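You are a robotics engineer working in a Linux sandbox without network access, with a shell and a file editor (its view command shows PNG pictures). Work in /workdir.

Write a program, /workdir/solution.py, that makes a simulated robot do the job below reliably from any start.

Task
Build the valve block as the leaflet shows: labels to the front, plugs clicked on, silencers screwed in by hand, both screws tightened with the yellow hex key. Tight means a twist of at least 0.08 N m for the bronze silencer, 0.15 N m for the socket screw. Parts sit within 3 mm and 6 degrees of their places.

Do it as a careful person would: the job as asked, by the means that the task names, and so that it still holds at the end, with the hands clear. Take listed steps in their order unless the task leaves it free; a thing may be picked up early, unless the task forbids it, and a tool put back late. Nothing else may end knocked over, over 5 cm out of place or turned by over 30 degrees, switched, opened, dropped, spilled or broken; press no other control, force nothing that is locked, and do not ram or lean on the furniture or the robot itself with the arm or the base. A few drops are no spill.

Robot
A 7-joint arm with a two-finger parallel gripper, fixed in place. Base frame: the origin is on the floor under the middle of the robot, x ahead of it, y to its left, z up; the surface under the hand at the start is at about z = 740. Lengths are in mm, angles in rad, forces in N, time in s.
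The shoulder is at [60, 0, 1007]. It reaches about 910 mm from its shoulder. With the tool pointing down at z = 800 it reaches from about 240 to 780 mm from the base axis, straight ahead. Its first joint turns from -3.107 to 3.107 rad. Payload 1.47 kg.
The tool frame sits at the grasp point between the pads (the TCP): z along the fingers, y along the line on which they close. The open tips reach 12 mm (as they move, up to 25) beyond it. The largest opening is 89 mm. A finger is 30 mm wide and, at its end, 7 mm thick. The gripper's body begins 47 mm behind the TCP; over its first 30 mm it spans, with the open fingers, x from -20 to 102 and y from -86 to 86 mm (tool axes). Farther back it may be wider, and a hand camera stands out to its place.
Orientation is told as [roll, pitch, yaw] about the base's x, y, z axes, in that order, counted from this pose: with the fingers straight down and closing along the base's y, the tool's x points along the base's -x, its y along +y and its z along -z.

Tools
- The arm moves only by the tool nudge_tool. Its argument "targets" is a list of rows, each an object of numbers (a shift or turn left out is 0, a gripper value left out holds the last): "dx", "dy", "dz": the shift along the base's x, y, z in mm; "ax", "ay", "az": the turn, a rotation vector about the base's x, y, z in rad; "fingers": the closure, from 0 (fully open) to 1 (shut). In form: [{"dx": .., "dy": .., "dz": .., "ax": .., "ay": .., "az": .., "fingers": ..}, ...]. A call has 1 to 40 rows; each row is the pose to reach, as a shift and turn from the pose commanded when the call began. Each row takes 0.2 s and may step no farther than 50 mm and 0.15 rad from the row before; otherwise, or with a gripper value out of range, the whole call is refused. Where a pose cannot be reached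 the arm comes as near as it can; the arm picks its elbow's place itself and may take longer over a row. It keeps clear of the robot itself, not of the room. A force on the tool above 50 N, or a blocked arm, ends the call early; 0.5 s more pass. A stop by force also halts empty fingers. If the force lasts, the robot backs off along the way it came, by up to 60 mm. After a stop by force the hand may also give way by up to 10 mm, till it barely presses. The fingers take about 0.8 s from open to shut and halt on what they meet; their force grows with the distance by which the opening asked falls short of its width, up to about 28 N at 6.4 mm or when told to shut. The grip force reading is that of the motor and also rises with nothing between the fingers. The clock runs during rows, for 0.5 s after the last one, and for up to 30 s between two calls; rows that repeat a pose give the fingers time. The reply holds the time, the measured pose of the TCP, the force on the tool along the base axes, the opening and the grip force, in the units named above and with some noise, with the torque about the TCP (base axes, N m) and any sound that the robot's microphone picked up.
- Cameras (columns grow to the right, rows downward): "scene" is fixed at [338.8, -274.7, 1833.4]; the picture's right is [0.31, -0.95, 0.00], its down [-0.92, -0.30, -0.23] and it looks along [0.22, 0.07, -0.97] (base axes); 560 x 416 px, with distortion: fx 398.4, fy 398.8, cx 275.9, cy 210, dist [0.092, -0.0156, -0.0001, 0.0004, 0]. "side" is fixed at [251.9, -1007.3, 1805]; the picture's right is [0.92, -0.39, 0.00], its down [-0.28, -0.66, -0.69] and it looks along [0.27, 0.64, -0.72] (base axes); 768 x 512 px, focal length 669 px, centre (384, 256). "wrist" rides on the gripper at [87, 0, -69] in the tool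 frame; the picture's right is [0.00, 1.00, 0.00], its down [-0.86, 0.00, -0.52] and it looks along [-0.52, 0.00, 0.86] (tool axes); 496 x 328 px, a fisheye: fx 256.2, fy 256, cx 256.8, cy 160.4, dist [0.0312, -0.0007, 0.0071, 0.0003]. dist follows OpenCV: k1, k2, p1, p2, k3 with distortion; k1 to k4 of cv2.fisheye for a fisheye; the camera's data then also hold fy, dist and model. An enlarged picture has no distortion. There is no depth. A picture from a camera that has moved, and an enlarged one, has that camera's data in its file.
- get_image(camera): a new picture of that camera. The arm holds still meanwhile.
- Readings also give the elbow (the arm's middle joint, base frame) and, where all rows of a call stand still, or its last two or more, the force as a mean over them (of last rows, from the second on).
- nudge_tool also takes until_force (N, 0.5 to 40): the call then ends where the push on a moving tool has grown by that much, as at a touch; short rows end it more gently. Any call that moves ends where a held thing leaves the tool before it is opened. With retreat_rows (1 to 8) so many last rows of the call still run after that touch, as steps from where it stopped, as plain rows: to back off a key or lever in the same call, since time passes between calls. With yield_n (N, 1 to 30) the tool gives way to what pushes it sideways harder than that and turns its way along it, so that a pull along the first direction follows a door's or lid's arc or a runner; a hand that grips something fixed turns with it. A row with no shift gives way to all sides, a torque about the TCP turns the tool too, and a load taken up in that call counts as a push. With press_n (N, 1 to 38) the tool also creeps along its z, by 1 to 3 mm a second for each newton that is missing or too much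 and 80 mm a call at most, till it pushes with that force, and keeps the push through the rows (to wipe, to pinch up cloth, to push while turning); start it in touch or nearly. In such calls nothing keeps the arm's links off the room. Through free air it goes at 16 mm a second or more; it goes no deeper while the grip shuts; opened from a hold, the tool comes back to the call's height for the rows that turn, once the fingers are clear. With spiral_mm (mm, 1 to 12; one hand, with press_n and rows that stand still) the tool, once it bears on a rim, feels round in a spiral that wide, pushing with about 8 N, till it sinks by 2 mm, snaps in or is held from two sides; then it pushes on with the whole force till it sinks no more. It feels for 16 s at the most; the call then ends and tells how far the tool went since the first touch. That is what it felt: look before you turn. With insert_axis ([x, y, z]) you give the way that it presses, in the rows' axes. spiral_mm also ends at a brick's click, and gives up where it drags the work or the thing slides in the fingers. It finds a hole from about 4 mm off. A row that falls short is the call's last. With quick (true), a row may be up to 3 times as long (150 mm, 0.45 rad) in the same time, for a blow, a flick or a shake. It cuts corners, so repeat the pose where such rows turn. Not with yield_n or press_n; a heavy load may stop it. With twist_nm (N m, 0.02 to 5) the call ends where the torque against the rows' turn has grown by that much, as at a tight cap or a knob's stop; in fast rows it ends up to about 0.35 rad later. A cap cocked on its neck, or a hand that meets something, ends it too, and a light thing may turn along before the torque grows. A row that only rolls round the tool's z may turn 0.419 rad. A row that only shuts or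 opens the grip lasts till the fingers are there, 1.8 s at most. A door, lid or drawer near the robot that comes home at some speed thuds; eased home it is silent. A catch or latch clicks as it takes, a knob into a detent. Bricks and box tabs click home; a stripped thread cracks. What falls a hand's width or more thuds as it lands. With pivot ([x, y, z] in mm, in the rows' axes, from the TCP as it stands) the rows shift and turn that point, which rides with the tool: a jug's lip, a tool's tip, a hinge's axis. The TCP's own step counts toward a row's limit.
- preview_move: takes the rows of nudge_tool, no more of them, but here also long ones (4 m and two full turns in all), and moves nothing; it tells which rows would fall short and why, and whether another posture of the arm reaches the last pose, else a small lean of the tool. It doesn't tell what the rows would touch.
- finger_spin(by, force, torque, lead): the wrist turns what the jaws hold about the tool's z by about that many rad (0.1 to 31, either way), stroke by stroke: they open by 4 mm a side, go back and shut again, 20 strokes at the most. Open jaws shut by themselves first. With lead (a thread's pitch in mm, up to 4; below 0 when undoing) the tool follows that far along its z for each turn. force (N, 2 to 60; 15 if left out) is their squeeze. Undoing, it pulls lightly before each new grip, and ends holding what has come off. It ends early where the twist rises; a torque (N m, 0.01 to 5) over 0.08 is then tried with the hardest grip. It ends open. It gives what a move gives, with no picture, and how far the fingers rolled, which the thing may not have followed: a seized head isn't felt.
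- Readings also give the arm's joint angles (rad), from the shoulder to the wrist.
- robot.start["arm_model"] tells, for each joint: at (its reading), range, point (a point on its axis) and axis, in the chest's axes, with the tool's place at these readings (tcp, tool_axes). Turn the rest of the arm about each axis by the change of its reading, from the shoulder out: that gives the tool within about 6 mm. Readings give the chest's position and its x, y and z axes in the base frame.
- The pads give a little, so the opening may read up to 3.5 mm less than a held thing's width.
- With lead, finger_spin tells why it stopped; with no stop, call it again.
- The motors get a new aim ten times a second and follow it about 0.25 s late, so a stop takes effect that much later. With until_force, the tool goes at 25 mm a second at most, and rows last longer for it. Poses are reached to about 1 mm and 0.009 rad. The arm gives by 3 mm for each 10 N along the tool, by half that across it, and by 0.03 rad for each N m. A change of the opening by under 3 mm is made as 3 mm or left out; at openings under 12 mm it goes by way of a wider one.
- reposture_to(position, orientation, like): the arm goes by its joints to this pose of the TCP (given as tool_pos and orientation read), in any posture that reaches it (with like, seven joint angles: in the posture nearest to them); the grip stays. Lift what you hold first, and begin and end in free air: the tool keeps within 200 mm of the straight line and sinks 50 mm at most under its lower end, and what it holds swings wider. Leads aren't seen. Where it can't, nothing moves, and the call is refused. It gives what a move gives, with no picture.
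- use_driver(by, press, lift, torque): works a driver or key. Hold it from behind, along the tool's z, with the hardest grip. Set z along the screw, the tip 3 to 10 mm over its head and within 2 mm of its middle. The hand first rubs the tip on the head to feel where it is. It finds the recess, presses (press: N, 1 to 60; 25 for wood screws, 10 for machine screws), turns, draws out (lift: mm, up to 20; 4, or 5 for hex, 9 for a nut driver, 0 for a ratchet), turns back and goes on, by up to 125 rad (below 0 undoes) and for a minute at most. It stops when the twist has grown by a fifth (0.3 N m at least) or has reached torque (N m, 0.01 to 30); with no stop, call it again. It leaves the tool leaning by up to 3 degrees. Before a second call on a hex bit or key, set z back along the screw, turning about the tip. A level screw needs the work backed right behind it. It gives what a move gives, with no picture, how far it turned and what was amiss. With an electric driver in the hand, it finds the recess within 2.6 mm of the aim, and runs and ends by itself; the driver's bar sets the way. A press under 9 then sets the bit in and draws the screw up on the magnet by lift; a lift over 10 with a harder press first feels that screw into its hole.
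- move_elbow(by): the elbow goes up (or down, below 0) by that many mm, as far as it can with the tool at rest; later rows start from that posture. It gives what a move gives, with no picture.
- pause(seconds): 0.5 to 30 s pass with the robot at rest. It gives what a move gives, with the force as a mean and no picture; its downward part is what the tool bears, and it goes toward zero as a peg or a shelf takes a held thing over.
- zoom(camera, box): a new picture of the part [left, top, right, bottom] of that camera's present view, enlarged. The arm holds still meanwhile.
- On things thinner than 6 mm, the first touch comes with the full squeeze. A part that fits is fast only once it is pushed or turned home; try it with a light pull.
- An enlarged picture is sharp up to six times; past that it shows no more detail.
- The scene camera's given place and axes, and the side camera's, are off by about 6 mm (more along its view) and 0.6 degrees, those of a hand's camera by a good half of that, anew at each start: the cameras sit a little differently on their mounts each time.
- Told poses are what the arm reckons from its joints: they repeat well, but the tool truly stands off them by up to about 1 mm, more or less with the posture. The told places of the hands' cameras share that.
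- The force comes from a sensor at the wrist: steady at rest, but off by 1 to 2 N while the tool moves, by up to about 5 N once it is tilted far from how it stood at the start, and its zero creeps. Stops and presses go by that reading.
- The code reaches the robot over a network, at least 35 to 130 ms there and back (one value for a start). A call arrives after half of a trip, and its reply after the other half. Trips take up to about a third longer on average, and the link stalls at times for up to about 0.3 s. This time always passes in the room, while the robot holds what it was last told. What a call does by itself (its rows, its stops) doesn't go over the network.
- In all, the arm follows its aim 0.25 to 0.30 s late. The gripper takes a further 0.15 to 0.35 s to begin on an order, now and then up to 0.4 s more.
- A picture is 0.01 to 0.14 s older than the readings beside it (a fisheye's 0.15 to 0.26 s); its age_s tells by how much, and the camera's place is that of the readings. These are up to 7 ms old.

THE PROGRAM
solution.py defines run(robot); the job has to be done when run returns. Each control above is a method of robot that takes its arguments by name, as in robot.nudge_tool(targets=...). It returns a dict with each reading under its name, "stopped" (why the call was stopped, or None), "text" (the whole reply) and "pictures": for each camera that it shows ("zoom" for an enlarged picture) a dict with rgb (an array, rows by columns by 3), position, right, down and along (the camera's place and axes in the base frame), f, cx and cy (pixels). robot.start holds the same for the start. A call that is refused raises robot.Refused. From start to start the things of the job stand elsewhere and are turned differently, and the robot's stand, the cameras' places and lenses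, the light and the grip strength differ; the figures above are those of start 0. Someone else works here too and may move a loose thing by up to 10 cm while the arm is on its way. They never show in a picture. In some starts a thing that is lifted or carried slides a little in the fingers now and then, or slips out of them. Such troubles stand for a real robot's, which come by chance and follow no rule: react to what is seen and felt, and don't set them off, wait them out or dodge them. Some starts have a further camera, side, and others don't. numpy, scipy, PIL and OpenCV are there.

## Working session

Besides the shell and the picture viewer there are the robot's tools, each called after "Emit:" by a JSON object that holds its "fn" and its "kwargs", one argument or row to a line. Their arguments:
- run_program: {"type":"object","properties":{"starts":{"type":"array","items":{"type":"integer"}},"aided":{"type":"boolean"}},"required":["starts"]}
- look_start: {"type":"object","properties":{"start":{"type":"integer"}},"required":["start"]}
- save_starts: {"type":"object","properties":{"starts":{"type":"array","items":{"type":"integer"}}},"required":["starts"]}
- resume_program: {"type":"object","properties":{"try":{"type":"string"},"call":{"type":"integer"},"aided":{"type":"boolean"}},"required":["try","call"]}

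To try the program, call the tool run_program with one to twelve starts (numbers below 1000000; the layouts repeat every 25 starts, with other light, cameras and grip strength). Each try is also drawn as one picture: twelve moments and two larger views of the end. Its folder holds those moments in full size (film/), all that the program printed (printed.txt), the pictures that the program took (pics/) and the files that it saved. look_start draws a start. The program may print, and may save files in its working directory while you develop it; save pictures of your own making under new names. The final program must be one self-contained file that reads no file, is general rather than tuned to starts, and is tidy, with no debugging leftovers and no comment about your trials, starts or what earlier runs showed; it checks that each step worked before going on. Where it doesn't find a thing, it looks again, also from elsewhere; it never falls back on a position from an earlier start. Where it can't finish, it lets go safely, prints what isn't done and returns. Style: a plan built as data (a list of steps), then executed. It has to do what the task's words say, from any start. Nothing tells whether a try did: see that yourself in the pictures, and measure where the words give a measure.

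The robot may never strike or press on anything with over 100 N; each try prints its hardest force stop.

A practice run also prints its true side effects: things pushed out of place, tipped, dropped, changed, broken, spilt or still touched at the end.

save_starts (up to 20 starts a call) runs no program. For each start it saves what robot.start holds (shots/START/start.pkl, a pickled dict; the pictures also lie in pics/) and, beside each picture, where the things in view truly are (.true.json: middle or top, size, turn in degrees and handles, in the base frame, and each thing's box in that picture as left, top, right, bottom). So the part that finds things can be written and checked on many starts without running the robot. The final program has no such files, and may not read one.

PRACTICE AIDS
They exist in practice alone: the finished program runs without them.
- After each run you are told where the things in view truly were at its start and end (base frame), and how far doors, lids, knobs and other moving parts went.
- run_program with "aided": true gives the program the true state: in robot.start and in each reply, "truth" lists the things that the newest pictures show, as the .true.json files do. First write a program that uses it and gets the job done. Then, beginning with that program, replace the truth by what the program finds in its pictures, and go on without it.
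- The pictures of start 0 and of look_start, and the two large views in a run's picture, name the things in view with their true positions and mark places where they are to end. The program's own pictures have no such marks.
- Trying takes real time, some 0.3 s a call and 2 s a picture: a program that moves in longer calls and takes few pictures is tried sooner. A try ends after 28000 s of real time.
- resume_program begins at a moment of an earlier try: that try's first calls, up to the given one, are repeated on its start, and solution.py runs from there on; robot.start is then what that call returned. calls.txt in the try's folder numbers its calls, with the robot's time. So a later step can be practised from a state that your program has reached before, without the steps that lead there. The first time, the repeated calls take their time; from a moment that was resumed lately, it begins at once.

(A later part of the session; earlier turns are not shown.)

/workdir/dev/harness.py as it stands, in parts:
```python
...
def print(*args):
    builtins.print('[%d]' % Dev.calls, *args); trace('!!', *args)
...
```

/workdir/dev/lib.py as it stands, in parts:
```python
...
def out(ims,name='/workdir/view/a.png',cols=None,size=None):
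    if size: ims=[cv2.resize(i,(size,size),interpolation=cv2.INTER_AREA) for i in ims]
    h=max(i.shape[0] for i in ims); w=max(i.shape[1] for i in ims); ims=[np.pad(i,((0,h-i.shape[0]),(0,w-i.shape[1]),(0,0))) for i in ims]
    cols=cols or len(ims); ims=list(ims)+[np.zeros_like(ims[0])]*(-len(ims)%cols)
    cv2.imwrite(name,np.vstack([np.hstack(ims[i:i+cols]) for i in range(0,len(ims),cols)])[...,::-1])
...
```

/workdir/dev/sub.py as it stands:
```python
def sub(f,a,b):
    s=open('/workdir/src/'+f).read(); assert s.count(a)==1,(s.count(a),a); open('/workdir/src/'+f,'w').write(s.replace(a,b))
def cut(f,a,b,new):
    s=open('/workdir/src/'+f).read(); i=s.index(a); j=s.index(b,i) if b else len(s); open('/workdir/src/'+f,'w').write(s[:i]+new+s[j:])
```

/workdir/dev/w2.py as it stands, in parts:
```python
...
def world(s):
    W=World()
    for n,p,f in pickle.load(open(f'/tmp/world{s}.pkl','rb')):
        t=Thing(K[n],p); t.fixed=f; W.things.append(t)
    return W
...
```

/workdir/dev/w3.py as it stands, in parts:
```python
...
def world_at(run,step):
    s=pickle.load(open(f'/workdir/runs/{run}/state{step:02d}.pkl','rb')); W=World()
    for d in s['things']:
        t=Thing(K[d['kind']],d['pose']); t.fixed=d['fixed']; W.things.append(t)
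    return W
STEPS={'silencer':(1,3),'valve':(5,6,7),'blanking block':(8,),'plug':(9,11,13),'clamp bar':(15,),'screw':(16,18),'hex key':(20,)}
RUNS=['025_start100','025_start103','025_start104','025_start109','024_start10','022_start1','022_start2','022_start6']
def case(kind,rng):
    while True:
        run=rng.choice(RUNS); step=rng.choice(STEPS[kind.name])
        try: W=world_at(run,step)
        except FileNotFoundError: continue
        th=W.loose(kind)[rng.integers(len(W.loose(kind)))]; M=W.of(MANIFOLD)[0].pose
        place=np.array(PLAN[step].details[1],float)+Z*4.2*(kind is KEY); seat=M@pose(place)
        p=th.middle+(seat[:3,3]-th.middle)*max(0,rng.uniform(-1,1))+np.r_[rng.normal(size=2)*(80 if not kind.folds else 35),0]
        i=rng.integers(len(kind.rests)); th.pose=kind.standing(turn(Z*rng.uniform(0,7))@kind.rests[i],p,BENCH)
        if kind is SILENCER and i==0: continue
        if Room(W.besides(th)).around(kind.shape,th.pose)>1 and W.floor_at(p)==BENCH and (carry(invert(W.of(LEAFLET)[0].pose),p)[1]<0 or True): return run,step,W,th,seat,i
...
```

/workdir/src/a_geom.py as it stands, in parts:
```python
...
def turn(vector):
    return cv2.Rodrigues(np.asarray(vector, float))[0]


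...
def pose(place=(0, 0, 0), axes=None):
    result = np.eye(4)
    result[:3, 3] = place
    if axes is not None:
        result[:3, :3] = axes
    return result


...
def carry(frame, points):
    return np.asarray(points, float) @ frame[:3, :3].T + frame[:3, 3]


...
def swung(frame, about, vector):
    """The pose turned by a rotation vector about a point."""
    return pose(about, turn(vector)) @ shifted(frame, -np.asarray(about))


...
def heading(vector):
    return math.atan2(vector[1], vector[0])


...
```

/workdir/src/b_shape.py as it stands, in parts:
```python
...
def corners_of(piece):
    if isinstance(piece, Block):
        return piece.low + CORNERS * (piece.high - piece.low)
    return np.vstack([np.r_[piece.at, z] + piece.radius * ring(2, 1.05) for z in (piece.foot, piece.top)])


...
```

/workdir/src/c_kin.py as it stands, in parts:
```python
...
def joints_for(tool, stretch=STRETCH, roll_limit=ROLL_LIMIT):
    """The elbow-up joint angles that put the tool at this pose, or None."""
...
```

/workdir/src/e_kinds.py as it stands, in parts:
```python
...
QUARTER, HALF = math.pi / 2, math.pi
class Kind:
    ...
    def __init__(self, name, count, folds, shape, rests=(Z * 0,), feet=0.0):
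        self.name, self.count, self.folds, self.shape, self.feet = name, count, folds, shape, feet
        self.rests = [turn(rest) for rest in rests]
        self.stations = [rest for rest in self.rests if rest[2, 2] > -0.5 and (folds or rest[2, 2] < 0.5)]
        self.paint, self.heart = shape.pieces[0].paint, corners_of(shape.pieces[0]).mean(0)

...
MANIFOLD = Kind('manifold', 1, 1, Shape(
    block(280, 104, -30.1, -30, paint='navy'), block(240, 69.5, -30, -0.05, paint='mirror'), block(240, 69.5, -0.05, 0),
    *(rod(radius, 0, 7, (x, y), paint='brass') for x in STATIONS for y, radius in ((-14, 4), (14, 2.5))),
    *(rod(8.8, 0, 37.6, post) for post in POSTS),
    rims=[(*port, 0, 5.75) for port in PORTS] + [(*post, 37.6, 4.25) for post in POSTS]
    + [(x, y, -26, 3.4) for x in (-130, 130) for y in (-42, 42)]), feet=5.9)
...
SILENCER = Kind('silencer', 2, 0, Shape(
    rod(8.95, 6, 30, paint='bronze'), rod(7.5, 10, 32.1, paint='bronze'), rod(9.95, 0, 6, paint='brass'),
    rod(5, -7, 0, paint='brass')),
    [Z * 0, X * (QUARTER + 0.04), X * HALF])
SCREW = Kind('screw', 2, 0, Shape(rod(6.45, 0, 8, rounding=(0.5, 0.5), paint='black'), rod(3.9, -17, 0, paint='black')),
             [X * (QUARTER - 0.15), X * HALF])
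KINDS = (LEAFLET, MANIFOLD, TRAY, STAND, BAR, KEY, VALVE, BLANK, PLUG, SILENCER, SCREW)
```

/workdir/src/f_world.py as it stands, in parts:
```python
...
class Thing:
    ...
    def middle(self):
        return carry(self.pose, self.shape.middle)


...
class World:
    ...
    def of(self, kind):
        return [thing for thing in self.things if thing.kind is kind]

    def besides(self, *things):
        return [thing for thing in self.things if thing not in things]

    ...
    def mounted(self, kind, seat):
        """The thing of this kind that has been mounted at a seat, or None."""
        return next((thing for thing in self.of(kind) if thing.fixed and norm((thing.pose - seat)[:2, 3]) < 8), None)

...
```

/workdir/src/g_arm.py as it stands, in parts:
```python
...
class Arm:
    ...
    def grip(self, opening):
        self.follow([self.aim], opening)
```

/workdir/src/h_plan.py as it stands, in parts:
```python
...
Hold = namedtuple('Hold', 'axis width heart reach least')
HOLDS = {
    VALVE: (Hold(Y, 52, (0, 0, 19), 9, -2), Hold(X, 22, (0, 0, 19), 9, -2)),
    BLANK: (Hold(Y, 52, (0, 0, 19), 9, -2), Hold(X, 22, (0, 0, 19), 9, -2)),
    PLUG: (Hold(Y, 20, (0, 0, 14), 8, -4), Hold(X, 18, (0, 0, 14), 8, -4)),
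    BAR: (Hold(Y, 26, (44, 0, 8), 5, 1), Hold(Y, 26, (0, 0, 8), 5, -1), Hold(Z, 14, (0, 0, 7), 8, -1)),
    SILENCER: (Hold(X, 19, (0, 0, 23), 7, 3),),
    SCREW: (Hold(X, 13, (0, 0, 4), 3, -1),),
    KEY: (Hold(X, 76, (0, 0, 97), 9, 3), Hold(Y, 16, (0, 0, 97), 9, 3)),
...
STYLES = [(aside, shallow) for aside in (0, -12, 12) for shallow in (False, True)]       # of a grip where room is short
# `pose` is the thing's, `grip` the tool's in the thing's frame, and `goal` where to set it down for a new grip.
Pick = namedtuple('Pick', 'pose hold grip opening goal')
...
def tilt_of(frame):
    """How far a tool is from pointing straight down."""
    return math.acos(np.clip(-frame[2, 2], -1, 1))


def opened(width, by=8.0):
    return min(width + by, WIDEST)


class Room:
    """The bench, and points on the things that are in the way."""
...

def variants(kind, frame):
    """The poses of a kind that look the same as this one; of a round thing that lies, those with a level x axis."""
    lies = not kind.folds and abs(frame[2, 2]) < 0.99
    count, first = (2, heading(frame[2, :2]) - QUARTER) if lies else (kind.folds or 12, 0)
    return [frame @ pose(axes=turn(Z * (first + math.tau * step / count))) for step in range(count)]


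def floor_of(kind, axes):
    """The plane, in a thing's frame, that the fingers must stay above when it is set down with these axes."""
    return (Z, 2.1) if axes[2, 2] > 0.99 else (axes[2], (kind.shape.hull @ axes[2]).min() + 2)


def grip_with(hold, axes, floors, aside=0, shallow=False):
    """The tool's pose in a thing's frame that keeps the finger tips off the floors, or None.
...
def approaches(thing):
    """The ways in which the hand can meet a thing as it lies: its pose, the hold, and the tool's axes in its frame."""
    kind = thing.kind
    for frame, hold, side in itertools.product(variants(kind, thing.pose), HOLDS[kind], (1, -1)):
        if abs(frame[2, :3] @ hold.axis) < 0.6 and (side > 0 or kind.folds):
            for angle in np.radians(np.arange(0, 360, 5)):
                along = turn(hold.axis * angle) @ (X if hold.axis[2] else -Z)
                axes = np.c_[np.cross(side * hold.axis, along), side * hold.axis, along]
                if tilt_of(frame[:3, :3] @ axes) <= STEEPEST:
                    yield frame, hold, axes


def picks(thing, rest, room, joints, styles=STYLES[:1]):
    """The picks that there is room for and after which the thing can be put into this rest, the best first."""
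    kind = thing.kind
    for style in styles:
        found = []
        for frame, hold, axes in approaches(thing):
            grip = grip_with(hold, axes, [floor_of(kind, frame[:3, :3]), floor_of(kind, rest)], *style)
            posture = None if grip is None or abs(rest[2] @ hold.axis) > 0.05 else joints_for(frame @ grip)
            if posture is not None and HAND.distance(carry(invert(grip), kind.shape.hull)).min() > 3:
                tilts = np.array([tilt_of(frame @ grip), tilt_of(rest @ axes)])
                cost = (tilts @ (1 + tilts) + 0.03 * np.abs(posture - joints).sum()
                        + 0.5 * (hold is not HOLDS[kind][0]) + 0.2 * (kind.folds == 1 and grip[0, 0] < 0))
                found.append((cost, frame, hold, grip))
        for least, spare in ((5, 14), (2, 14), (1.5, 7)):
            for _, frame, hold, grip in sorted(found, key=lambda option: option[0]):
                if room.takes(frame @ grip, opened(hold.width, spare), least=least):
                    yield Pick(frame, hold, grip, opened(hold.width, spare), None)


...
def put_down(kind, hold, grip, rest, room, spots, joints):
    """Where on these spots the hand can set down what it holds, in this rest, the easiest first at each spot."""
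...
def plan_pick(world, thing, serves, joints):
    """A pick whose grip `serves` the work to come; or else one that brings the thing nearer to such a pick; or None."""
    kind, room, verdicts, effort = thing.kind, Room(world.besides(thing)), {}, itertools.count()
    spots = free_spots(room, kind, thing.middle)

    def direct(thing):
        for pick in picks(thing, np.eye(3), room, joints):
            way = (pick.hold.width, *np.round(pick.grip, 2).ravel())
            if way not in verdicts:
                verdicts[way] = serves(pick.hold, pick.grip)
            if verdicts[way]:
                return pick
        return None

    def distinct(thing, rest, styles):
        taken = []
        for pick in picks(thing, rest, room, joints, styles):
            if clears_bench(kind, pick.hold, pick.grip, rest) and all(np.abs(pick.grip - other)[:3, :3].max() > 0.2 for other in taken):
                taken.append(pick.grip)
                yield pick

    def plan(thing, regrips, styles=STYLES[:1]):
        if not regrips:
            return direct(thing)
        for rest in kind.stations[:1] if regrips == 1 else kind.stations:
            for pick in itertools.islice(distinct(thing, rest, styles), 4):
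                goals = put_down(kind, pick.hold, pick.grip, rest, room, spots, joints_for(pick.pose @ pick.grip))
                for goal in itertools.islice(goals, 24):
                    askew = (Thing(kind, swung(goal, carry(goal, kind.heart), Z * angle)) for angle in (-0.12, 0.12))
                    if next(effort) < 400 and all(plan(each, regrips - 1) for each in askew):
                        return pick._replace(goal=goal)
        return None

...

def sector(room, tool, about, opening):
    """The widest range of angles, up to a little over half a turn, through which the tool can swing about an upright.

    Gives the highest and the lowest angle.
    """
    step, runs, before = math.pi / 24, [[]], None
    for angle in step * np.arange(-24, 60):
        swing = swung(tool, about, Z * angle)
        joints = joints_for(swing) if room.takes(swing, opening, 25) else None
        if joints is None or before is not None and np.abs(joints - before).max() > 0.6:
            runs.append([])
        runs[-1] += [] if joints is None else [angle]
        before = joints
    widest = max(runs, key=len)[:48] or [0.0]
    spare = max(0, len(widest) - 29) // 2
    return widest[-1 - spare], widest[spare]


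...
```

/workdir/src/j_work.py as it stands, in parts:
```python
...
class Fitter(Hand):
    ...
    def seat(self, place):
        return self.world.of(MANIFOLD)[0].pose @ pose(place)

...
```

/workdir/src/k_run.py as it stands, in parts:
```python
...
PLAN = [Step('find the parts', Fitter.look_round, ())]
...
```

```bash
cd /workdir && cat > dev/w4.py <<'EOF'
"""which tilted grips serve, per world"""
src=open('/workdir/dev/w3.py').read().split("if __name__")[0]; exec(src)
kind=next(k for k in KINDS if k.name.startswith(sys.argv[1])); hold=HOLDS[kind][0]
for run in RUNS:
  for step in STEPS[kind.name]:
    try: W=world_at(run,step)
    except FileNotFoundError: continue
    M=W.of(MANIFOLD)[0].pose; seat=M@pose(np.array(PLAN[step].details[1],float)+Z*float(sys.argv[2])); room=Room([t for t in W.things if t.fixed or t.kind is not kind])
    rest=kind.rests[1 if kind is SILENCER else 0]; line=[]
    for flip in (1,-1):
      for b in (0.3,0.4,0.5,0.6,0.7,0.8):
        up=rest[2]; along=turn(X*b*np.sign(up[1])*-1)@-Z
        if along@up>0: along=turn(X*b*np.sign(up[1]))@-Z
        axes=np.c_[np.cross(flip*X,along),flip*X,along]
        g=grip_with(hold,axes,[floor_of(kind,rest),(Z,float(sys.argv[3]))])
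        if g is None: line.append('%+.1f:--'%(b*flip)); continue
        hi,lo=sector(room,seat@g,seat[:3,3],opened(hold.width)); line.append('%+.1f:%.1f'%(b*flip,hi-lo))
    print(run[4:],step,seat[:2,3].round(),' '.join(line))
EOF
python3 dev/w4.py sil 0 2.1; python3 dev/w4.py screw 6.5 -11
```

```text
start100 1 [657. -77.] +0.3:3.1 +0.4:1.8 +0.5:1.6 +0.6:1.4 +0.7:0.4 +0.8:0.4 -0.3:2.0 -0.4:1.8 -0.5:1.6 -0.6:1.4 -0.7:1.3 -0.8:1.3
start100 3 [ 657. -281.] +0.3:0.5 +0.4:0.5 +0.5:0.4 +0.6:0.5 +0.7:0.4 +0.8:0.0 -0.3:0.8 -0.4:0.5 -0.5:0.4 -0.6:0.5 -0.7:0.4 -0.8:0.4
start103 1 [659. -28.] +0.3:3.1 +0.4:1.7 +0.5:1.4 +0.6:1.0 +0.7:0.7 +0.8:0.4 -0.3:2.0 -0.4:1.8 -0.5:1.4 -0.6:1.4 -0.7:1.3 -0.8:1.2
start103 3 [ 658. -232.] +0.3:0.8 +0.4:0.8 +0.5:0.7 +0.6:0.7 +0.7:0.7 +0.8:0.3 -0.3:1.0 -0.4:0.8 -0.5:0.7 -0.6:0.7 -0.7:0.7 -0.8:0.5
start104 1 [659.  22.] +0.3:3.1 +0.4:1.8 +0.5:1.4 +0.6:1.3 +0.7:1.2 +0.8:0.3 -0.3:1.8 -0.4:1.8 -0.5:1.4 -0.6:1.3 -0.7:1.2 -0.8:1.2
start104 3 [ 658. -182.] +0.3:0.3 +0.4:0.3 +0.5:0.1 +0.6:0.0 +0.7:0.0 +0.8:0.0 -0.3:0.8 -0.4:0.3 -0.5:0.1 -0.6:0.0 -0.7:0.0 -0.8:0.0
start109 1 [657.  71.] +0.3:3.1 +0.4:1.7 +0.5:1.3 +0.6:1.3 +0.7:1.0 +0.8:0.8 -0.3:1.7 -0.4:1.7 -0.5:1.3 -0.6:1.3 -0.7:1.2 -0.8:1.0
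start109 3 [ 657. -133.] +0.3:1.2 +0.4:0.5 +0.5:0.5 +0.6:0.7 +0.7:0.7 +0.8:0.0 -0.3:1.7 -0.4:0.5 -0.5:0.5 -0.6:0.7 -0.7:0.7 -0.8:0.5
start10 1 [659. -28.] +0.3:1.8 +0.4:1.8 +0.5:1.4 +0.6:1.4 +0.7:0.5 +0.8:0.5 -0.3:2.0 -0.4:1.8 -0.5:1.4 -0.6:1.4 -0.7:1.3 -0.8:1.2
start10 3 [ 657. -232.] +0.3:0.3 +0.4:0.1 +0.5:0.1 +0.6:0.1 +0.7:0.1 +0.8:0.0 -0.3:1.0 -0.4:0.8 -0.5:0.7 -0.6:0.7 -0.7:0.7 -0.8:0.1
start1 1 [658.  22.] +0.3:3.1 +0.4:1.8 +0.5:1.4 +0.6:0.4 +0.7:0.4 +0.8:0.3 -0.3:1.8 -0.4:1.8 -0.5:1.4 -0.6:1.3 -0.7:1.2 -0.8:1.2
start1 3 [ 659. -182.] +0.3:0.4 +0.4:0.1 +0.5:0.1 +0.6:0.0 +0.7:0.0 +0.8:0.0 -0.3:1.6 -0.4:1.0 -0.5:0.1 -0.6:0.0 -0.7:0.0 -0.8:0.0
start2 1 [659. 122.] +0.3:3.1 +0.4:1.3 +0.5:1.0 +0.6:1.0 +0.7:0.8 +0.8:0.5 -0.3:1.7 -0.4:1.3 -0.5:1.0 -0.6:1.0 -0.7:0.9 -0.8:0.9
start2 3 [657. -82.] +0.3:1.7 +0.4:0.5 +0.5:0.4 +0.6:0.5 +0.7:0.4 +0.8:0.0 -0.3:1.7 -0.4:1.6 -0.5:0.5 -0.6:0.5 -0.7:0.4 -0.8:0.4
start6 1 [658. -28.] +0.3:3.1 +0.4:1.8 +0.5:1.4 +0.6:1.4 +0.7:0.8 +0.8:0.8 -0.3:2.0 -0.4:1.8 -0.5:1.4 -0.6:1.4 -0.7:1.3 -0.8:1.2
start6 3 [ 659. -232.] +0.3:0.4 +0.4:0.3 +0.5:0.1 +0.6:0.0 +0.7:0.0 +0.8:0.0 -0.3:1.0 -0.4:0.8 -0.5:0.1 -0.6:0.0 -0.7:0.0 -0.8:0.0
start100 16 [ 627. -101.] +0.3:2.7 +0.4:0.8 +0.5:0.5 +0.6:0.4 +0.7:0.0 +0.8:0.0 -0.3:3.1 -0.4:0.8 -0.5:0.5 -0.6:0.4 -0.7:0.0 -0.8:0.0
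start100 18 [ 627. -257.] +0.3:2.2 +0.4:0.8 +0.5:0.5 +0.6:0.4 +0.7:0.0 +0.8:0.0 -0.3:2.2 -0.4:0.8 -0.5:0.5 -0.6:0.4 -0.7:0.0 -0.8:0.0
start103 16 [628. -52.] +0.3:2.9 +0.4:0.8 +0.5:0.5 +0.6:0.4 +0.7:0.0 +0.8:0.0 -0.3:3.0 -0.4:0.8 -0.5:0.5 -0.6:0.4 -0.7:0.0 -0.8:0.0
start103 18 [ 628. -208.] +0.3:3.4 +0.4:0.8 +0.5:0.5 +0.6:0.4 +0.7:0.0 +0.8:0.0 -0.3:2.6 -0.4:0.8 -0.5:0.5 -0.6:0.4 -0.7:0.0 -0.8:0.0
start104 16 [629.  -2.] +0.3:2.9 +0.4:0.8 +0.5:0.5 +0.6:0.4 +0.7:0.0 +0.8:0.0 -0.3:2.9 -0.4:0.8 -0.5:0.5 -0.6:0.4 -0.7:0.0 -0.8:0.0
start104 18 [ 628. -158.] +0.3:3.3 +0.4:0.8 +0.5:0.5 +0.6:0.4 +0.7:0.0 +0.8:0.0 -0.3:2.6 -0.4:0.8 -0.5:0.5 -0.6:0.4 -0.7:0.0 -0.8:0.0
start109 16 [627.  48.] +0.3:3.0 +0.4:0.8 +0.5:0.5 +0.6:0.4 +0.7:0.0 +0.8:0.0 -0.3:2.9 -0.4:0.8 -0.5:0.5 -0.6:0.4 -0.7:0.0 -0.8:0.0
start109 18 [ 627. -108.] +0.3:3.3 +0.4:0.8 +0.5:0.5 +0.6:0.4 +0.7:0.0 +0.8:0.0 -0.3:2.7 -0.4:0.8 -0.5:0.5 -0.6:0.4 -0.7:0.0 -0.8:0.0
start10 16 [628. -52.] +0.3:2.9 +0.4:0.8 +0.5:0.5 +0.6:0.4 +0.7:0.0 +0.8:0.0 -0.3:3.0 -0.4:0.8 -0.5:0.5 -0.6:0.4 -0.7:0.0 -0.8:0.0
start10 18 [ 627. -208.] +0.3:3.4 +0.4:0.8 +0.5:0.5 +0.6:0.4 +0.7:0.0 +0.8:0.0 -0.3:2.6 -0.4:0.8 -0.5:0.5 -0.6:0.4 -0.7:0.0 -0.8:0.0
start1 16 [628.  -2.] +0.3:2.9 +0.4:0.8 +0.5:0.5 +0.6:0.4 +0.7:0.0 +0.8:0.0 -0.3:2.9 -0.4:0.8 -0.5:0.5 -0.6:0.4 -0.7:0.0 -0.8:0.0
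start1 18 [ 629. -158.] +0.3:3.3 +0.4:0.8 +0.5:0.5 +0.6:0.4 +0.7:0.0 +0.8:0.0 -0.3:2.6 -0.4:0.8 -0.5:0.5 -0.6:0.4 -0.7:0.0 -0.8:0.0
start2 16 [629.  98.] +0.3:3.1 +0.4:0.8 +0.5:0.5 +0.6:0.4 +0.7:0.0 +0.8:0.0 -0.3:2.7 -0.4:0.8 -0.5:0.5 -0.6:0.4 -0.7:0.0 -0.8:0.0
start2 18 [628. -58.] +0.3:3.1 +0.4:0.8 +0.5:0.5 +0.6:0.4 +0.7:0.0 +0.8:0.0 -0.3:2.7 -0.4:0.8 -0.5:0.5 -0.6:0.4 -0.7:0.0 -0.8:0.0
start6 16 [628. -52.] +0.3:2.9 +0.4:0.8 +0.5:0.5 +0.6:0.4 +0.7:0.0 +0.8:0.0 -0.3:3.0 -0.4:0.8 -0.5:0.5 -0.6:0.4 -0.7:0.0 -0.8:0.0
start6 18 [ 629. -208.] +0.3:3.4 +0.4:0.7 +0.5:0.5 +0.6:0.4 +0.7:0.0 +0.8:0.0 -0.3:2.6 -0.4:0.8 -0.5:0.5 -0.6:0.4 -0.7:0.0 -0.8:0.0
```

```bash
cd /workdir && cat > /tmp/e4.py <<'EOF'
exec(open('/workdir/dev/sub.py').read())
sub('e_kinds.py',"self.stations = [rest for rest in self.rests if rest[2, 2] > -0.5 and (folds or rest[2, 2] < 0.5)]","self.stations = [rest for rest in self.rests if rest[2, 2] > -0.5]")
sub('e_kinds.py',"[X * (QUARTER - 0.15), X * HALF])","[Z * 0, X * (QUARTER - 0.15), X * HALF])")
sub('h_plan.py',"    SILENCER: (Hold(X, 19, (0, 0, 23), 7, 3),),\n    SCREW: (Hold(X, 13, (0, 0, 4), 3, -1),),",
"    SILENCER: (Hold(X, 19, (0, 0, 23), 7, 3), Hold(Z, 39, (0, 0, 12.5), 6, 1)),\n    SCREW: (Hold(X, 13, (0, 0, 4), 3, -1), Hold(Z, 25, (0, 0, -4.5), 3, -1)),")
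sub('h_plan.py','''    return (Z, 2.1) if axes[2, 2] > 0.99 else (axes[2], (kind.shape.hull @ axes[2]).min() + 2)''','''    return axes[2], (kind.shape.hull @ axes[2]).min() + 2''')
sub('h_plan.py',"# `pose` is the thing's,","SEATED = (Z, 2.1)       # the plane that the fingers stay above when a thing is on its seat or in a holder\n# `pose` is the thing's,")
sub('h_plan.py',"(side > 0 or kind.folds):","(side > 0 or kind.folds or hold.axis[2]):")
sub('h_plan.py','''def picks(thing, rest, room, joints, styles=STYLES[:1]):
    """The picks that there is room for and after which the thing can be put into this rest, the best first."""
    kind = thing.kind
''','''def picks(thing, rest, room, joints, styles=STYLES[:1]):
    """The picks that there is room for and after which the thing can be put into a rest, the best first.

    With no rest, the thing is to be mounted.
    """
    kind = thing.kind
    floors = [SEATED] * (rest is None or thing.pose[2, 2] > 0.99) + ([] if rest is None else [floor_of(kind, rest)])
    rest = np.eye(3) if rest is None else rest
''')
sub('h_plan.py','''[floor_of(kind, frame[:3, :3]), floor_of(kind, rest)], *style)
            posture = None if grip is None or abs(rest[2] @ hold.axis) > 0.05''','''[floor_of(kind, frame[:3, :3]), *floors], *style)
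            posture = None if grip is None or abs(rest[2] @ hold.axis) > 0.16''')
sub('h_plan.py',"picks(thing, np.eye(3), room, joints):","picks(thing, None, room, joints):")
cut('h_plan.py',"    def plan(thing, regrips, styles=STYLES[:1]):","def sector(",'''    def plan(thing, regrips, effort, styles=STYLES[:1]):
        if not regrips:
            return direct(thing)
        for rest in kind.stations[:1] if regrips == 1 else kind.stations:
            for pick in itertools.islice(distinct(thing, rest, styles), 4):
                goals = put_down(kind, pick.hold, pick.grip, rest, room, spots, joints_for(pick.pose @ pick.grip))
                for goal in itertools.islice(goals, 24):
                    askew = (Thing(kind, swung(goal, carry(goal, kind.heart), Z * angle)) for angle in (-0.12, 0.12))
                    if next(effort) < 200 and all(plan(each, regrips - 1, effort) for each in askew):
                        return pick._replace(goal=goal)
        return None

    def topplings():
        for pick, lean in itertools.product(picks(thing, thing.pose[:3, :3], room, joints, STYLES), (1, -1)):
            leaning = pick.pose[:3, :3] @ turn(pick.hold.axis * lean)
            if tilt_of(leaning @ pick.grip[:3, :3]) < 1.1:
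                yield from (pick._replace(goal=goal) for goal in put_down(kind, pick.hold, pick.grip, leaning, room, spots, joints))

    if not kind.folds and thing.pose[2, 2] < -0.5:      # no grip on a round thing that stands on its head can turn it over
        return next(topplings(), None)
    return next(filter(None, (plan(thing, regrips, itertools.count(), STYLES) for regrips in range(4))), None)


''')
sub('h_plan.py',"kind, room, verdicts, effort = thing.kind, Room(world.besides(thing)), {}, itertools.count()","kind, room, verdicts = thing.kind, Room(world.besides(thing)), {}")
EOF
python3 /tmp/e4.py; sed -i 's/if kind is SILENCER and i==0: continue/if not kind.folds and (i==0 or i==2 and rng.random()<0.6): continue/' dev/w3.py; (python3 dev/w3.py screw 30 1 > /tmp/o1 & python3 dev/w3.py sil 30 1 > /tmp/o2; wait); cat /tmp/o1; echo; cat /tmp/o2
```

```text
Traceback (most recent call last):
  File "/workdir/dev/w3.py", line 28, in <module>
    p=plan_pick(W,th,serves,q); d=th.middle-SHOULDER
  File "<string>", line 1129, in plan_pick
  File "<string>", line 1129, in <genexpr>
  File "<string>", line 1113, in plan
  File "<string>", line 1104, in distinct
  File "<string>", line 1046, in picks
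TypeError: can't multiply sequence by non-int of type 'numpy.bool'
Traceback (most recent call last):
  File "/workdir/dev/w3.py", line 28, in <module>
    p=plan_pick(W,th,serves,q); d=th.middle-SHOULDER
  File "<string>", line 1129, in plan_pick
  File "<string>", line 1129, in <genexpr>
  File "<string>", line 1113, in plan
  File "<string>", line 1104, in distinct
  File "<string>", line 1046, in picks
TypeError: can't multiply sequence by non-int of type 'numpy.bool'
```

```bash
cd /workdir && cat > /tmp/e5.py <<'EOF'
exec(open('/workdir/dev/sub.py').read())
sub('h_plan.py',"""    floors = [SEATED] * (rest is None or thing.pose[2, 2] > 0.99) + ([] if rest is None else [floor_of(kind, rest)])
    rest = np.eye(3) if rest is None else rest
""","""    floors = [SEATED if rest is None or thing.pose[2, 2] > 0.99 else floor_of(kind, rest)]
    rest = np.eye(3) if rest is None else rest
    floors += [floor_of(kind, rest)]
""")
EOF
python3 /tmp/e5.py; (python3 dev/w3.py screw 30 1 > /tmp/o1 & python3 dev/w3.py sil 30 1 > /tmp/o2; wait); cat /tmp/o1; echo; cat /tmp/o2
```

```text
0 start2 16 rest 1 r662 rel0.3 room2 w13 t0.32 R zz0.1 2s
1 start6 18 rest 1 r681 rel-2.8 room60 w13 t0.37 R zz1.0 0s
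2 start100 18 rest 1 r553 rel-0.4 room59 w13 t0.37 R zz1.0 0s
3 start109 18 rest 1 r616 rel-1.0 room45 w13 t0.20 R zz1.0 1s
4 start6 18 rest 2 r531 rel0.3 room29 w13 t0.00 R zz-0.5 16s
5 start1 18 rest 2 r790 rel0.8 room60 w13 t0.35 R zz-0.5 1s
6 start10 16 rest 1 r620 rel-2.6 room41 w13 t0.29 R zz1.0 0s
7 start103 16 rest 2 r573 rel0.7 room16 w13 t0.00 R zz-0.5 7s
8 start103 18 rest 1 r581 rel2.3 room16 w25 t0.30 R zz0.1 3s
9 start104 18 rest 1 r480 rel-2.1 room25 w13 t0.55 R zz1.0 1s
10 start1 18 rest 1 r640 rel0.6 room25 w13 t0.29 R zz1.0 0s
11 start104 18 rest 1 r683 rel-2.6 room8 w13 t0.46 R zz1.0 0s
12 start10 16 rest 1 r698 rel-0.7 room2 NONE 4s
13 start10 18 rest 1 r623 rel-1.2 room7 w13 t0.20 R zz1.0 1s
14 start100 18 rest 1 r707 rel-2.9 room35 w13 t0.37 R zz1.0 0s
15 start103 16 rest 1 r824 rel-1.6 room60 NONE 1s
16 start109 18 rest 1 r649 rel-1.6 room34 w13 t0.37 R zz1.0 0s
17 start100 16 rest 1 r526 rel1.7 room7 w25 t0.17 R zz0.1 5s
18 start104 16 rest 1 r547 rel1.7 room60 w13 t0.81 R zz1.0 0s
19 start2 16 rest 1 r648 rel1.3 room1 NONE 8s
20 start6 16 rest 1 r774 rel0.4 room60 w13 t0.32 R zz0.1 1s
21 start1 18 rest 2 r739 rel-2.0 room60 w13 t0.09 R zz-0.5 2s
22 start2 18 rest 1 r755 rel2.7 room50 w13 t0.20 R zz0.1 2s
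23 start103 18 rest 1 r728 rel2.3 room60 w13 t0.81 R zz1.0 0s
24 start109 16 rest 2 r590 rel-3.0 room30 w13 t0.00 R zz-0.5 8s
25 start2 18 rest 1 r700 rel2.4 room60 w13 t0.81 R zz1.0 0s
26 start104 16 rest 1 r534 rel-0.4 room60 w13 t0.55 R zz1.0 0s
27 start109 16 rest 1 r539 rel1.3 room13 w13 t0.02 R zz0.1 6s
28 start104 18 rest 1 r514 rel-0.4 room6 w25 t0.17 R zz0.1 3s
29 start103 16 rest 1 r459 rel0.3 room60 w13 t0.02 R zz0.1 3s

0 start6 3 rest 1 r646 rel-2.9 room12 w19 t0.30 R zz1.0 1s
1 start100 3 rest 1 r564 rel-0.4 room29 w19 t0.39 R zz1.0 1s
2 start104 3 rest 1 r501 rel-0.5 room2 w39 t0.26 R zz-0.0 4s
3 start1 3 rest 2 r760 rel0.7 room60 w19 t0.35 R zz-0.5 3s
4 start10 1 rest 1 r644 rel-2.7 room8 w39 t0.04 R zz-0.0 2s
5 start103 1 rest 2 r491 rel0.6 room60 w19 t0.00 R zz-0.5 7s
6 start103 3 rest 1 r528 rel2.3 room29 w19 t0.83 0s
7 start100 1 rest 2 r637 rel-0.3 room26 w19 t0.00 R zz-0.5 9s
8 start104 3 rest 1 r632 rel-2.6 room9 NONE 10s
9 start10 1 rest 1 r601 rel-0.8 room30 w19 t0.48 R zz-0.0 3s
10 start10 3 rest 1 r551 rel-1.2 room3 w19 t0.13 R zz1.0 1s
11 start10 1 rest 1 r669 rel1.7 room17 w19 t0.21 R zz1.0 1s
12 start100 3 rest 1 r648 rel-2.9 room16 w19 t0.21 R zz1.0 0s
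13 start104 1 rest 1 r484 rel-0.3 room4 w19 t0.05 R zz-0.0 4s
14 start109 3 rest 1 r578 rel-1.7 room25 w19 t0.21 R zz1.0 1s
15 start104 1 rest 1 r426 rel1.6 room60 w19 t0.91 0s
16 start2 1 rest 1 r650 rel1.2 room2 w19 t0.13 R zz1.0 1s
17 start6 1 rest 1 r757 rel0.3 room59 w19 t0.22 R zz-0.0 2s
18 start1 3 rest 2 r703 rel-2.1 room60 w19 t0.00 R zz-0.5 5s
19 start103 3 rest 1 r642 rel2.3 room60 w19 t0.83 0s
20 start109 1 rest 2 r621 rel-3.1 room30 w19 t0.00 R zz-0.5 8s
21 start1 1 rest 1 r554 rel0.8 room13 w19 t0.21 R zz1.0 1s
22 start104 1 rest 1 r498 rel-0.5 room60 w19 t0.56 R zz1.0 1s
23 start109 1 rest 1 r475 rel1.2 room49 w19 t0.21 R zz1.0 1s
24 start2 3 rest 1 r611 rel3.1 room7 NONE 7s
25 start103 1 rest 1 r458 rel0.2 room28 w19 t0.21 R zz1.0 0s
26 start109 3 rest 1 r507 rel-0.3 room2 w19 t0.13 R zz-0.0 3s
27 start1 3 rest 1 r662 rel-2.7 room59 w19 t0.39 R zz1.0 0s
28 start10 1 rest 2 r698 rel2.4 room55 w19 t0.00 R zz-0.5 5s
29 start6 3 rest 1 r490 rel-1.6 room30 w19 t0.56 R zz1.0 1s
```

```bash
cd /workdir && cat > /tmp/e6.py <<'EOF'
exec(open('/workdir/dev/sub.py').read())
sub('h_plan.py',"Hold(Z, 25, (0, 0, -4.5), 3, -1)","Hold(turn(X * 0.15) @ Z, 25, (0, 0, -4.5), 3, -1)")
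sub('h_plan.py',"abs(rest[2] @ hold.axis) > 0.16","abs(rest[2] @ hold.axis) > 0.05")
sub('h_plan.py','''        for pick, lean in itertools.product(picks(thing, thing.pose[:3, :3], room, joints, STYLES), (1, -1)):
            leaning = pick.pose[:3, :3] @ turn(pick.hold.axis * lean)
            if tilt_of(leaning @ pick.grip[:3, :3]) < 1.1:
                yield from (pick._replace(goal=goal) for goal in put_down(kind, pick.hold, pick.grip, leaning, room, spots, joints))
''','''        for pick in picks(thing, thing.pose[:3, :3], room, joints, STYLES):
            for leaning in (pick.pose[:3, :3] @ turn(pick.hold.axis * lean) for lean in (1, -1)):
                if tilt_of(leaning @ pick.grip[:3, :3]) < 1.1:
                    yield from (pick._replace(goal=goal) for goal in put_down(kind, pick.hold, pick.grip, leaning, room, spots, joints))
''')
EOF
python3 /tmp/e6.py; cat > dev/w5.py <<'EOF'
"""w5.py kind n seed idx...: top-view drawing of cases"""
exec(open('/workdir/dev/w3.py').read().split("if __name__")[0])
kind=next(k for k in KINDS if k.name.startswith(sys.argv[1])); rng=np.random.default_rng(int(sys.argv[3])); only=set(map(int,sys.argv[4:])); ims=[]
for n in range(int(sys.argv[2])):
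    run,step,W,th,seat,i=case(kind,rng)
    if n not in only: continue
    im=np.full((360,360,3),255,np.uint8)
    for t in W.things:
        for pc in t.shape.pieces:
            c=carry(t.pose,corners_of(pc))-th.middle; px=np.c_[180-c[:,1]*1.5,180-c[:,0]*1.5]
            cv2.polylines(im,[cv2.convexHull(px.astype(np.int32))],True,(255,0,0) if t is th else (0,0,0))
    cv2.putText(im,'%d %s'%(n,th.middle[:2].round()),(3,14),0,0.5,(0,0,255),1); ims.append(im)
out(ims,name=f'/tmp/c_{sys.argv[1]}.png',cols=4)
EOF
python3 dev/w5.py sil 30 1 8 24; python3 dev/w5.py screw 30 1 12 19; python3 -c "
import cv2,numpy as np
cv2.imwrite('view/a.png',np.hstack([cv2.imread('/tmp/c_sil.png')[:,:720],cv2.imread('/tmp/c_screw.png')[:,:720]]))"; python3 dev/w3.py screw 30 1 8 12 15 17 19
```

```text
8 start103 18 rest 1 r581 rel2.3 room16 w25 t0.26 R zz0.1 3s
12 start10 16 rest 1 r698 rel-0.7 room2 NONE 5s
15 start103 16 rest 1 r824 rel-1.6 room60 w25 t0.52 R zz0.1 1s
17 start100 16 rest 1 r526 rel1.7 room7 NONE 13s
19 start2 16 rest 1 r648 rel1.3 room1 w25 t0.35 R zz0.1 5s
```

View /workdir/view/a.png

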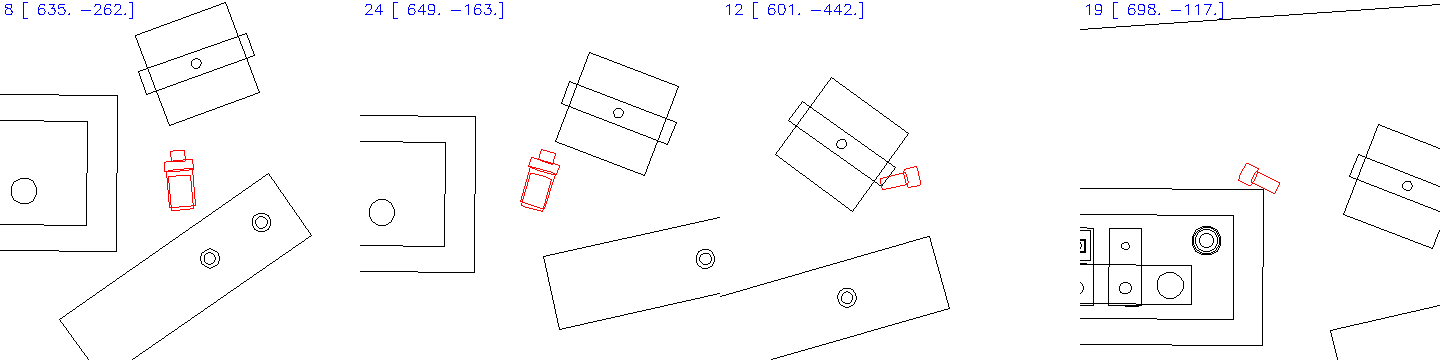

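```bash
cd /workdir && cat > /tmp/e7.py <<'EOF'
exec(open('/workdir/dev/sub.py').read())
cut('h_plan.py',"def variants(","def floor_of(",'''def variants(kind, frame):
    """The poses of a kind that look the same as this one; of a round thing that lies, those with a nearly level x axis."""
    count = kind.folds or 12
    angles = [math.tau * step / count for step in range(count)]
    if not kind.folds and abs(frame[2, 2]) < 0.99:
        angles = [heading(frame[2, :2]) + side + roll for roll in (0, -0.25, 0.25) for side in (-QUARTER, QUARTER)]
    return [frame @ pose(axes=turn(Z * angle)) for angle in angles]


''')
sub('h_plan.py',"Hold(X, 19, (0, 0, 23), 7, 3), Hold(Z","Hold(X, 19, (0, 0, 23), 7, 1), Hold(X, 20, (0, 0, 8), 7, 1), Hold(Z")
EOF
python3 /tmp/e7.py; (python3 dev/w3.py screw 30 1 12 17 19 > /tmp/o1;  python3 dev/w3.py sil 30 1 8 24 >> /tmp/o1; python3 dev/w3.py plug 24 1 >> /tmp/o1;  python3 dev/w3.py clamp 12 1 >> /tmp/o1 & python3 dev/w3.py valve 24 1 > /tmp/o2; python3 dev/w3.py hex 10 1 >> /tmp/o2; wait); cat /tmp/o1; echo; cat /tmp/o2
```

```text
12 start10 16 rest 1 r698 rel-0.7 room2 NONE 13s
17 start100 16 rest 1 r526 rel1.7 room7 w25 t0.19 R zz0.1 8s
19 start2 16 rest 1 r648 rel1.3 room1 w25 t0.16 R zz0.1 7s
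8 start104 3 rest 1 r632 rel-2.6 room9 w20 t0.65 R zz-0.0 7s
24 start2 3 rest 1 r611 rel3.1 room7 NONE 29s
0 start109 11 rest 4 r588 rel0.9 room9 w20 t0.44 R zz0.0 1s
1 start104 13 rest 4 r527 rel1.8 room60 w20 t0.44 R zz0.0 1s
2 start109 11 rest 1 r613 rel3.0 room60 w20 t0.00 R zz0.0 2s
3 start104 9 rest 2 r725 rel2.5 room37 w18 t0.96 R zz1.0 0s
4 start2 13 rest 4 r468 rel-1.5 room60 w20 t0.44 R zz0.0 1s
5 start109 11 rest 4 r594 rel1.7 room27 w20 t0.44 R zz0.0 1s
6 start1 11 rest 3 r749 rel-1.2 room60 NONE 2s
7 start2 9 rest 4 r520 rel-2.2 room27 w20 t0.44 R zz0.0 2s
8 start2 13 rest 4 r496 rel3.0 room60 w20 t0.44 R zz0.0 1s
9 start1 11 rest 4 r705 rel-1.5 room60 w20 t0.44 R zz0.0 1s
10 start2 13 rest 0 r485 rel-0.4 room60 w20 t0.00 0s
11 start104 9 rest 3 r633 rel-0.8 room23 w20 t0.31 R zz0.0 1s
12 start109 9 rest 1 r637 rel2.2 room42 w20 t0.96 R zz1.0 0s
13 start10 9 rest 1 r588 rel2.3 room60 w20 t0.96 R zz1.0 0s
14 start100 13 rest 1 r490 rel-0.7 room60 w20 t0.00 R zz0.0 4s
15 start1 9 rest 0 r457 rel0.0 room59 w20 t0.00 0s
16 start103 9 rest 3 r529 rel2.2 room42 w20 t0.66 R zz0.0 1s
17 start103 9 rest 2 r467 rel-2.7 room38 w18 t0.00 R zz0.0 2s
18 start103 9 rest 4 r520 rel-2.7 room42 w20 t0.44 R zz0.0 1s
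19 start2 13 rest 3 r494 rel-3.1 room40 w18 t1.16 R zz0.0 1s
20 start10 9 rest 2 r596 rel-2.5 room41 w18 t0.35 R zz1.0 1s
21 start6 9 rest 3 r430 rel2.9 room53 w20 t0.05 R zz0.0 1s
22 start6 9 rest 4 r456 rel3.0 room10 w20 t0.44 R zz0.0 1s
23 start10 11 rest 1 r697 rel0.3 room60 w20 t0.00 R zz0.0 1s
0 start2 15 rest 2 r369 rel0.9 room60 NONE 1s
1 start100 15 rest 1 r402 rel0.9 room60 NONE 5s
2 start100 15 rest 2 r416 rel-0.7 room60 NONE 1s
3 start100 15 rest 2 r392 rel-0.5 room60 NONE 1s
4 start109 15 rest 1 r447 rel2.2 room60 NONE 5s
5 start2 15 rest 2 r388 rel-0.6 room60 NONE 1s
6 start10 15 rest 1 r397 rel-1.8 room60 NONE 5s
7 start100 15 rest 2 r468 rel0.1 room56 NONE 1s
8 start10 15 rest 0 r406 rel0.4 room59 w26 t0.00 0s
9 start6 15 rest 0 r394 rel0.2 room53 w26 t0.00 0s
10 start6 15 rest 0 r391 rel0.3 room60 w26 t0.00 0s
11 start6 15 rest 0 r462 rel0.4 room3 w26 t0.00 0s

0 start109 6 rest 5 r756 rel0.9 room17 NONE 4s
1 start104 7 rest 5 r725 rel1.9 room47 w52 t0.63 R zz0.0 1s
2 start2 7 rest 1 r608 rel0.6 room7 w52 t0.44 R zz1.0 0s
3 start109 6 rest 1 r765 rel3.0 room31 w52 t0.35 R zz1.0 0s
4 start2 7 rest 5 r692 rel-1.6 room60 w52 t0.47 R zz0.0 0s
5 start2 5 rest 4 r702 rel1.0 room25 w22 t0.00 R zz0.0 1s
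6 start2 7 rest 5 r718 rel2.9 room60 w22 t0.44 R zz0.0 1s
7 start1 6 rest 5 r593 rel-1.3 room30 w52 t0.39 R zz0.0 1s
8 start2 7 rest 0 r720 rel-0.5 room60 w52 t0.09 0s
9 start104 5 rest 4 r687 rel0.7 room37 w22 t0.00 R zz0.0 1s
10 start109 5 rest 2 r710 rel-0.8 room14 w52 t0.87 R zz0.0 1s
11 start103 5 rest 4 r711 rel-2.5 room60 w22 t0.52 R zz1.0 0s
12 start103 5 rest 2 r612 rel1.8 room27 w52 t0.35 R zz1.0 0s
13 start2 6 rest 0 r787 rel-0.5 room60 w22 t0.35 R zz1.0 0s
14 start103 5 rest 5 r692 rel-2.7 room60 w52 t1.06 R zz0.0 0s
15 start2 7 rest 4 r668 rel-1.6 room29 w22 t0.52 R zz1.0 0s
16 start10 5 rest 2 r770 rel2.1 room60 w52 t0.96 R zz1.0 1s
17 start6 5 rest 5 r537 rel3.0 room13 w52 t0.47 R zz0.0 0s
18 start10 6 rest 1 r749 rel0.5 room41 NONE 2s
19 start1 7 rest 2 r636 rel0.1 room37 w52 t0.09 R zz0.0 1s
20 start109 5 rest 3 r709 rel1.2 room49 w22 t0.00 R zz0.0 1s
21 start6 7 rest 5 r698 rel-1.1 room60 w52 t0.39 R zz0.0 1s
22 start109 6 rest 3 r680 rel-2.2 room32 w22 t0.96 R zz1.0 0s
23 start104 7 rest 5 r685 rel2.4 room16 w52 t0.47 R zz0.0 1s
0 start103 20 rest 0 r674 rel0.4 room1 NONE 3s
1 start2 20 rest 0 r693 rel1.1 room3 NONE 3s
2 start103 20 rest 0 r782 rel-2.7 room11 NONE 3s
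3 start109 20 rest 0 r696 rel-1.6 room7 NONE 7s
4 start6 20 rest 0 r639 rel1.4 room16 w76 t0.12 R zz0.0 1s
5 start103 20 rest 0 r686 rel2.1 room10 w76 t0.04 R zz0.0 1s
6 start109 20 rest 0 r604 rel0.3 room13 NONE 3s
7 start103 20 rest 0 r841 rel-2.5 room1 NONE 1s
8 start10 20 rest 0 r773 rel2.4 room21 w76 t0.21 R zz0.0 1s
9 start1 20 rest 0 r792 rel-3.0 room22 w76 t0.21 R zz0.0 1s
```

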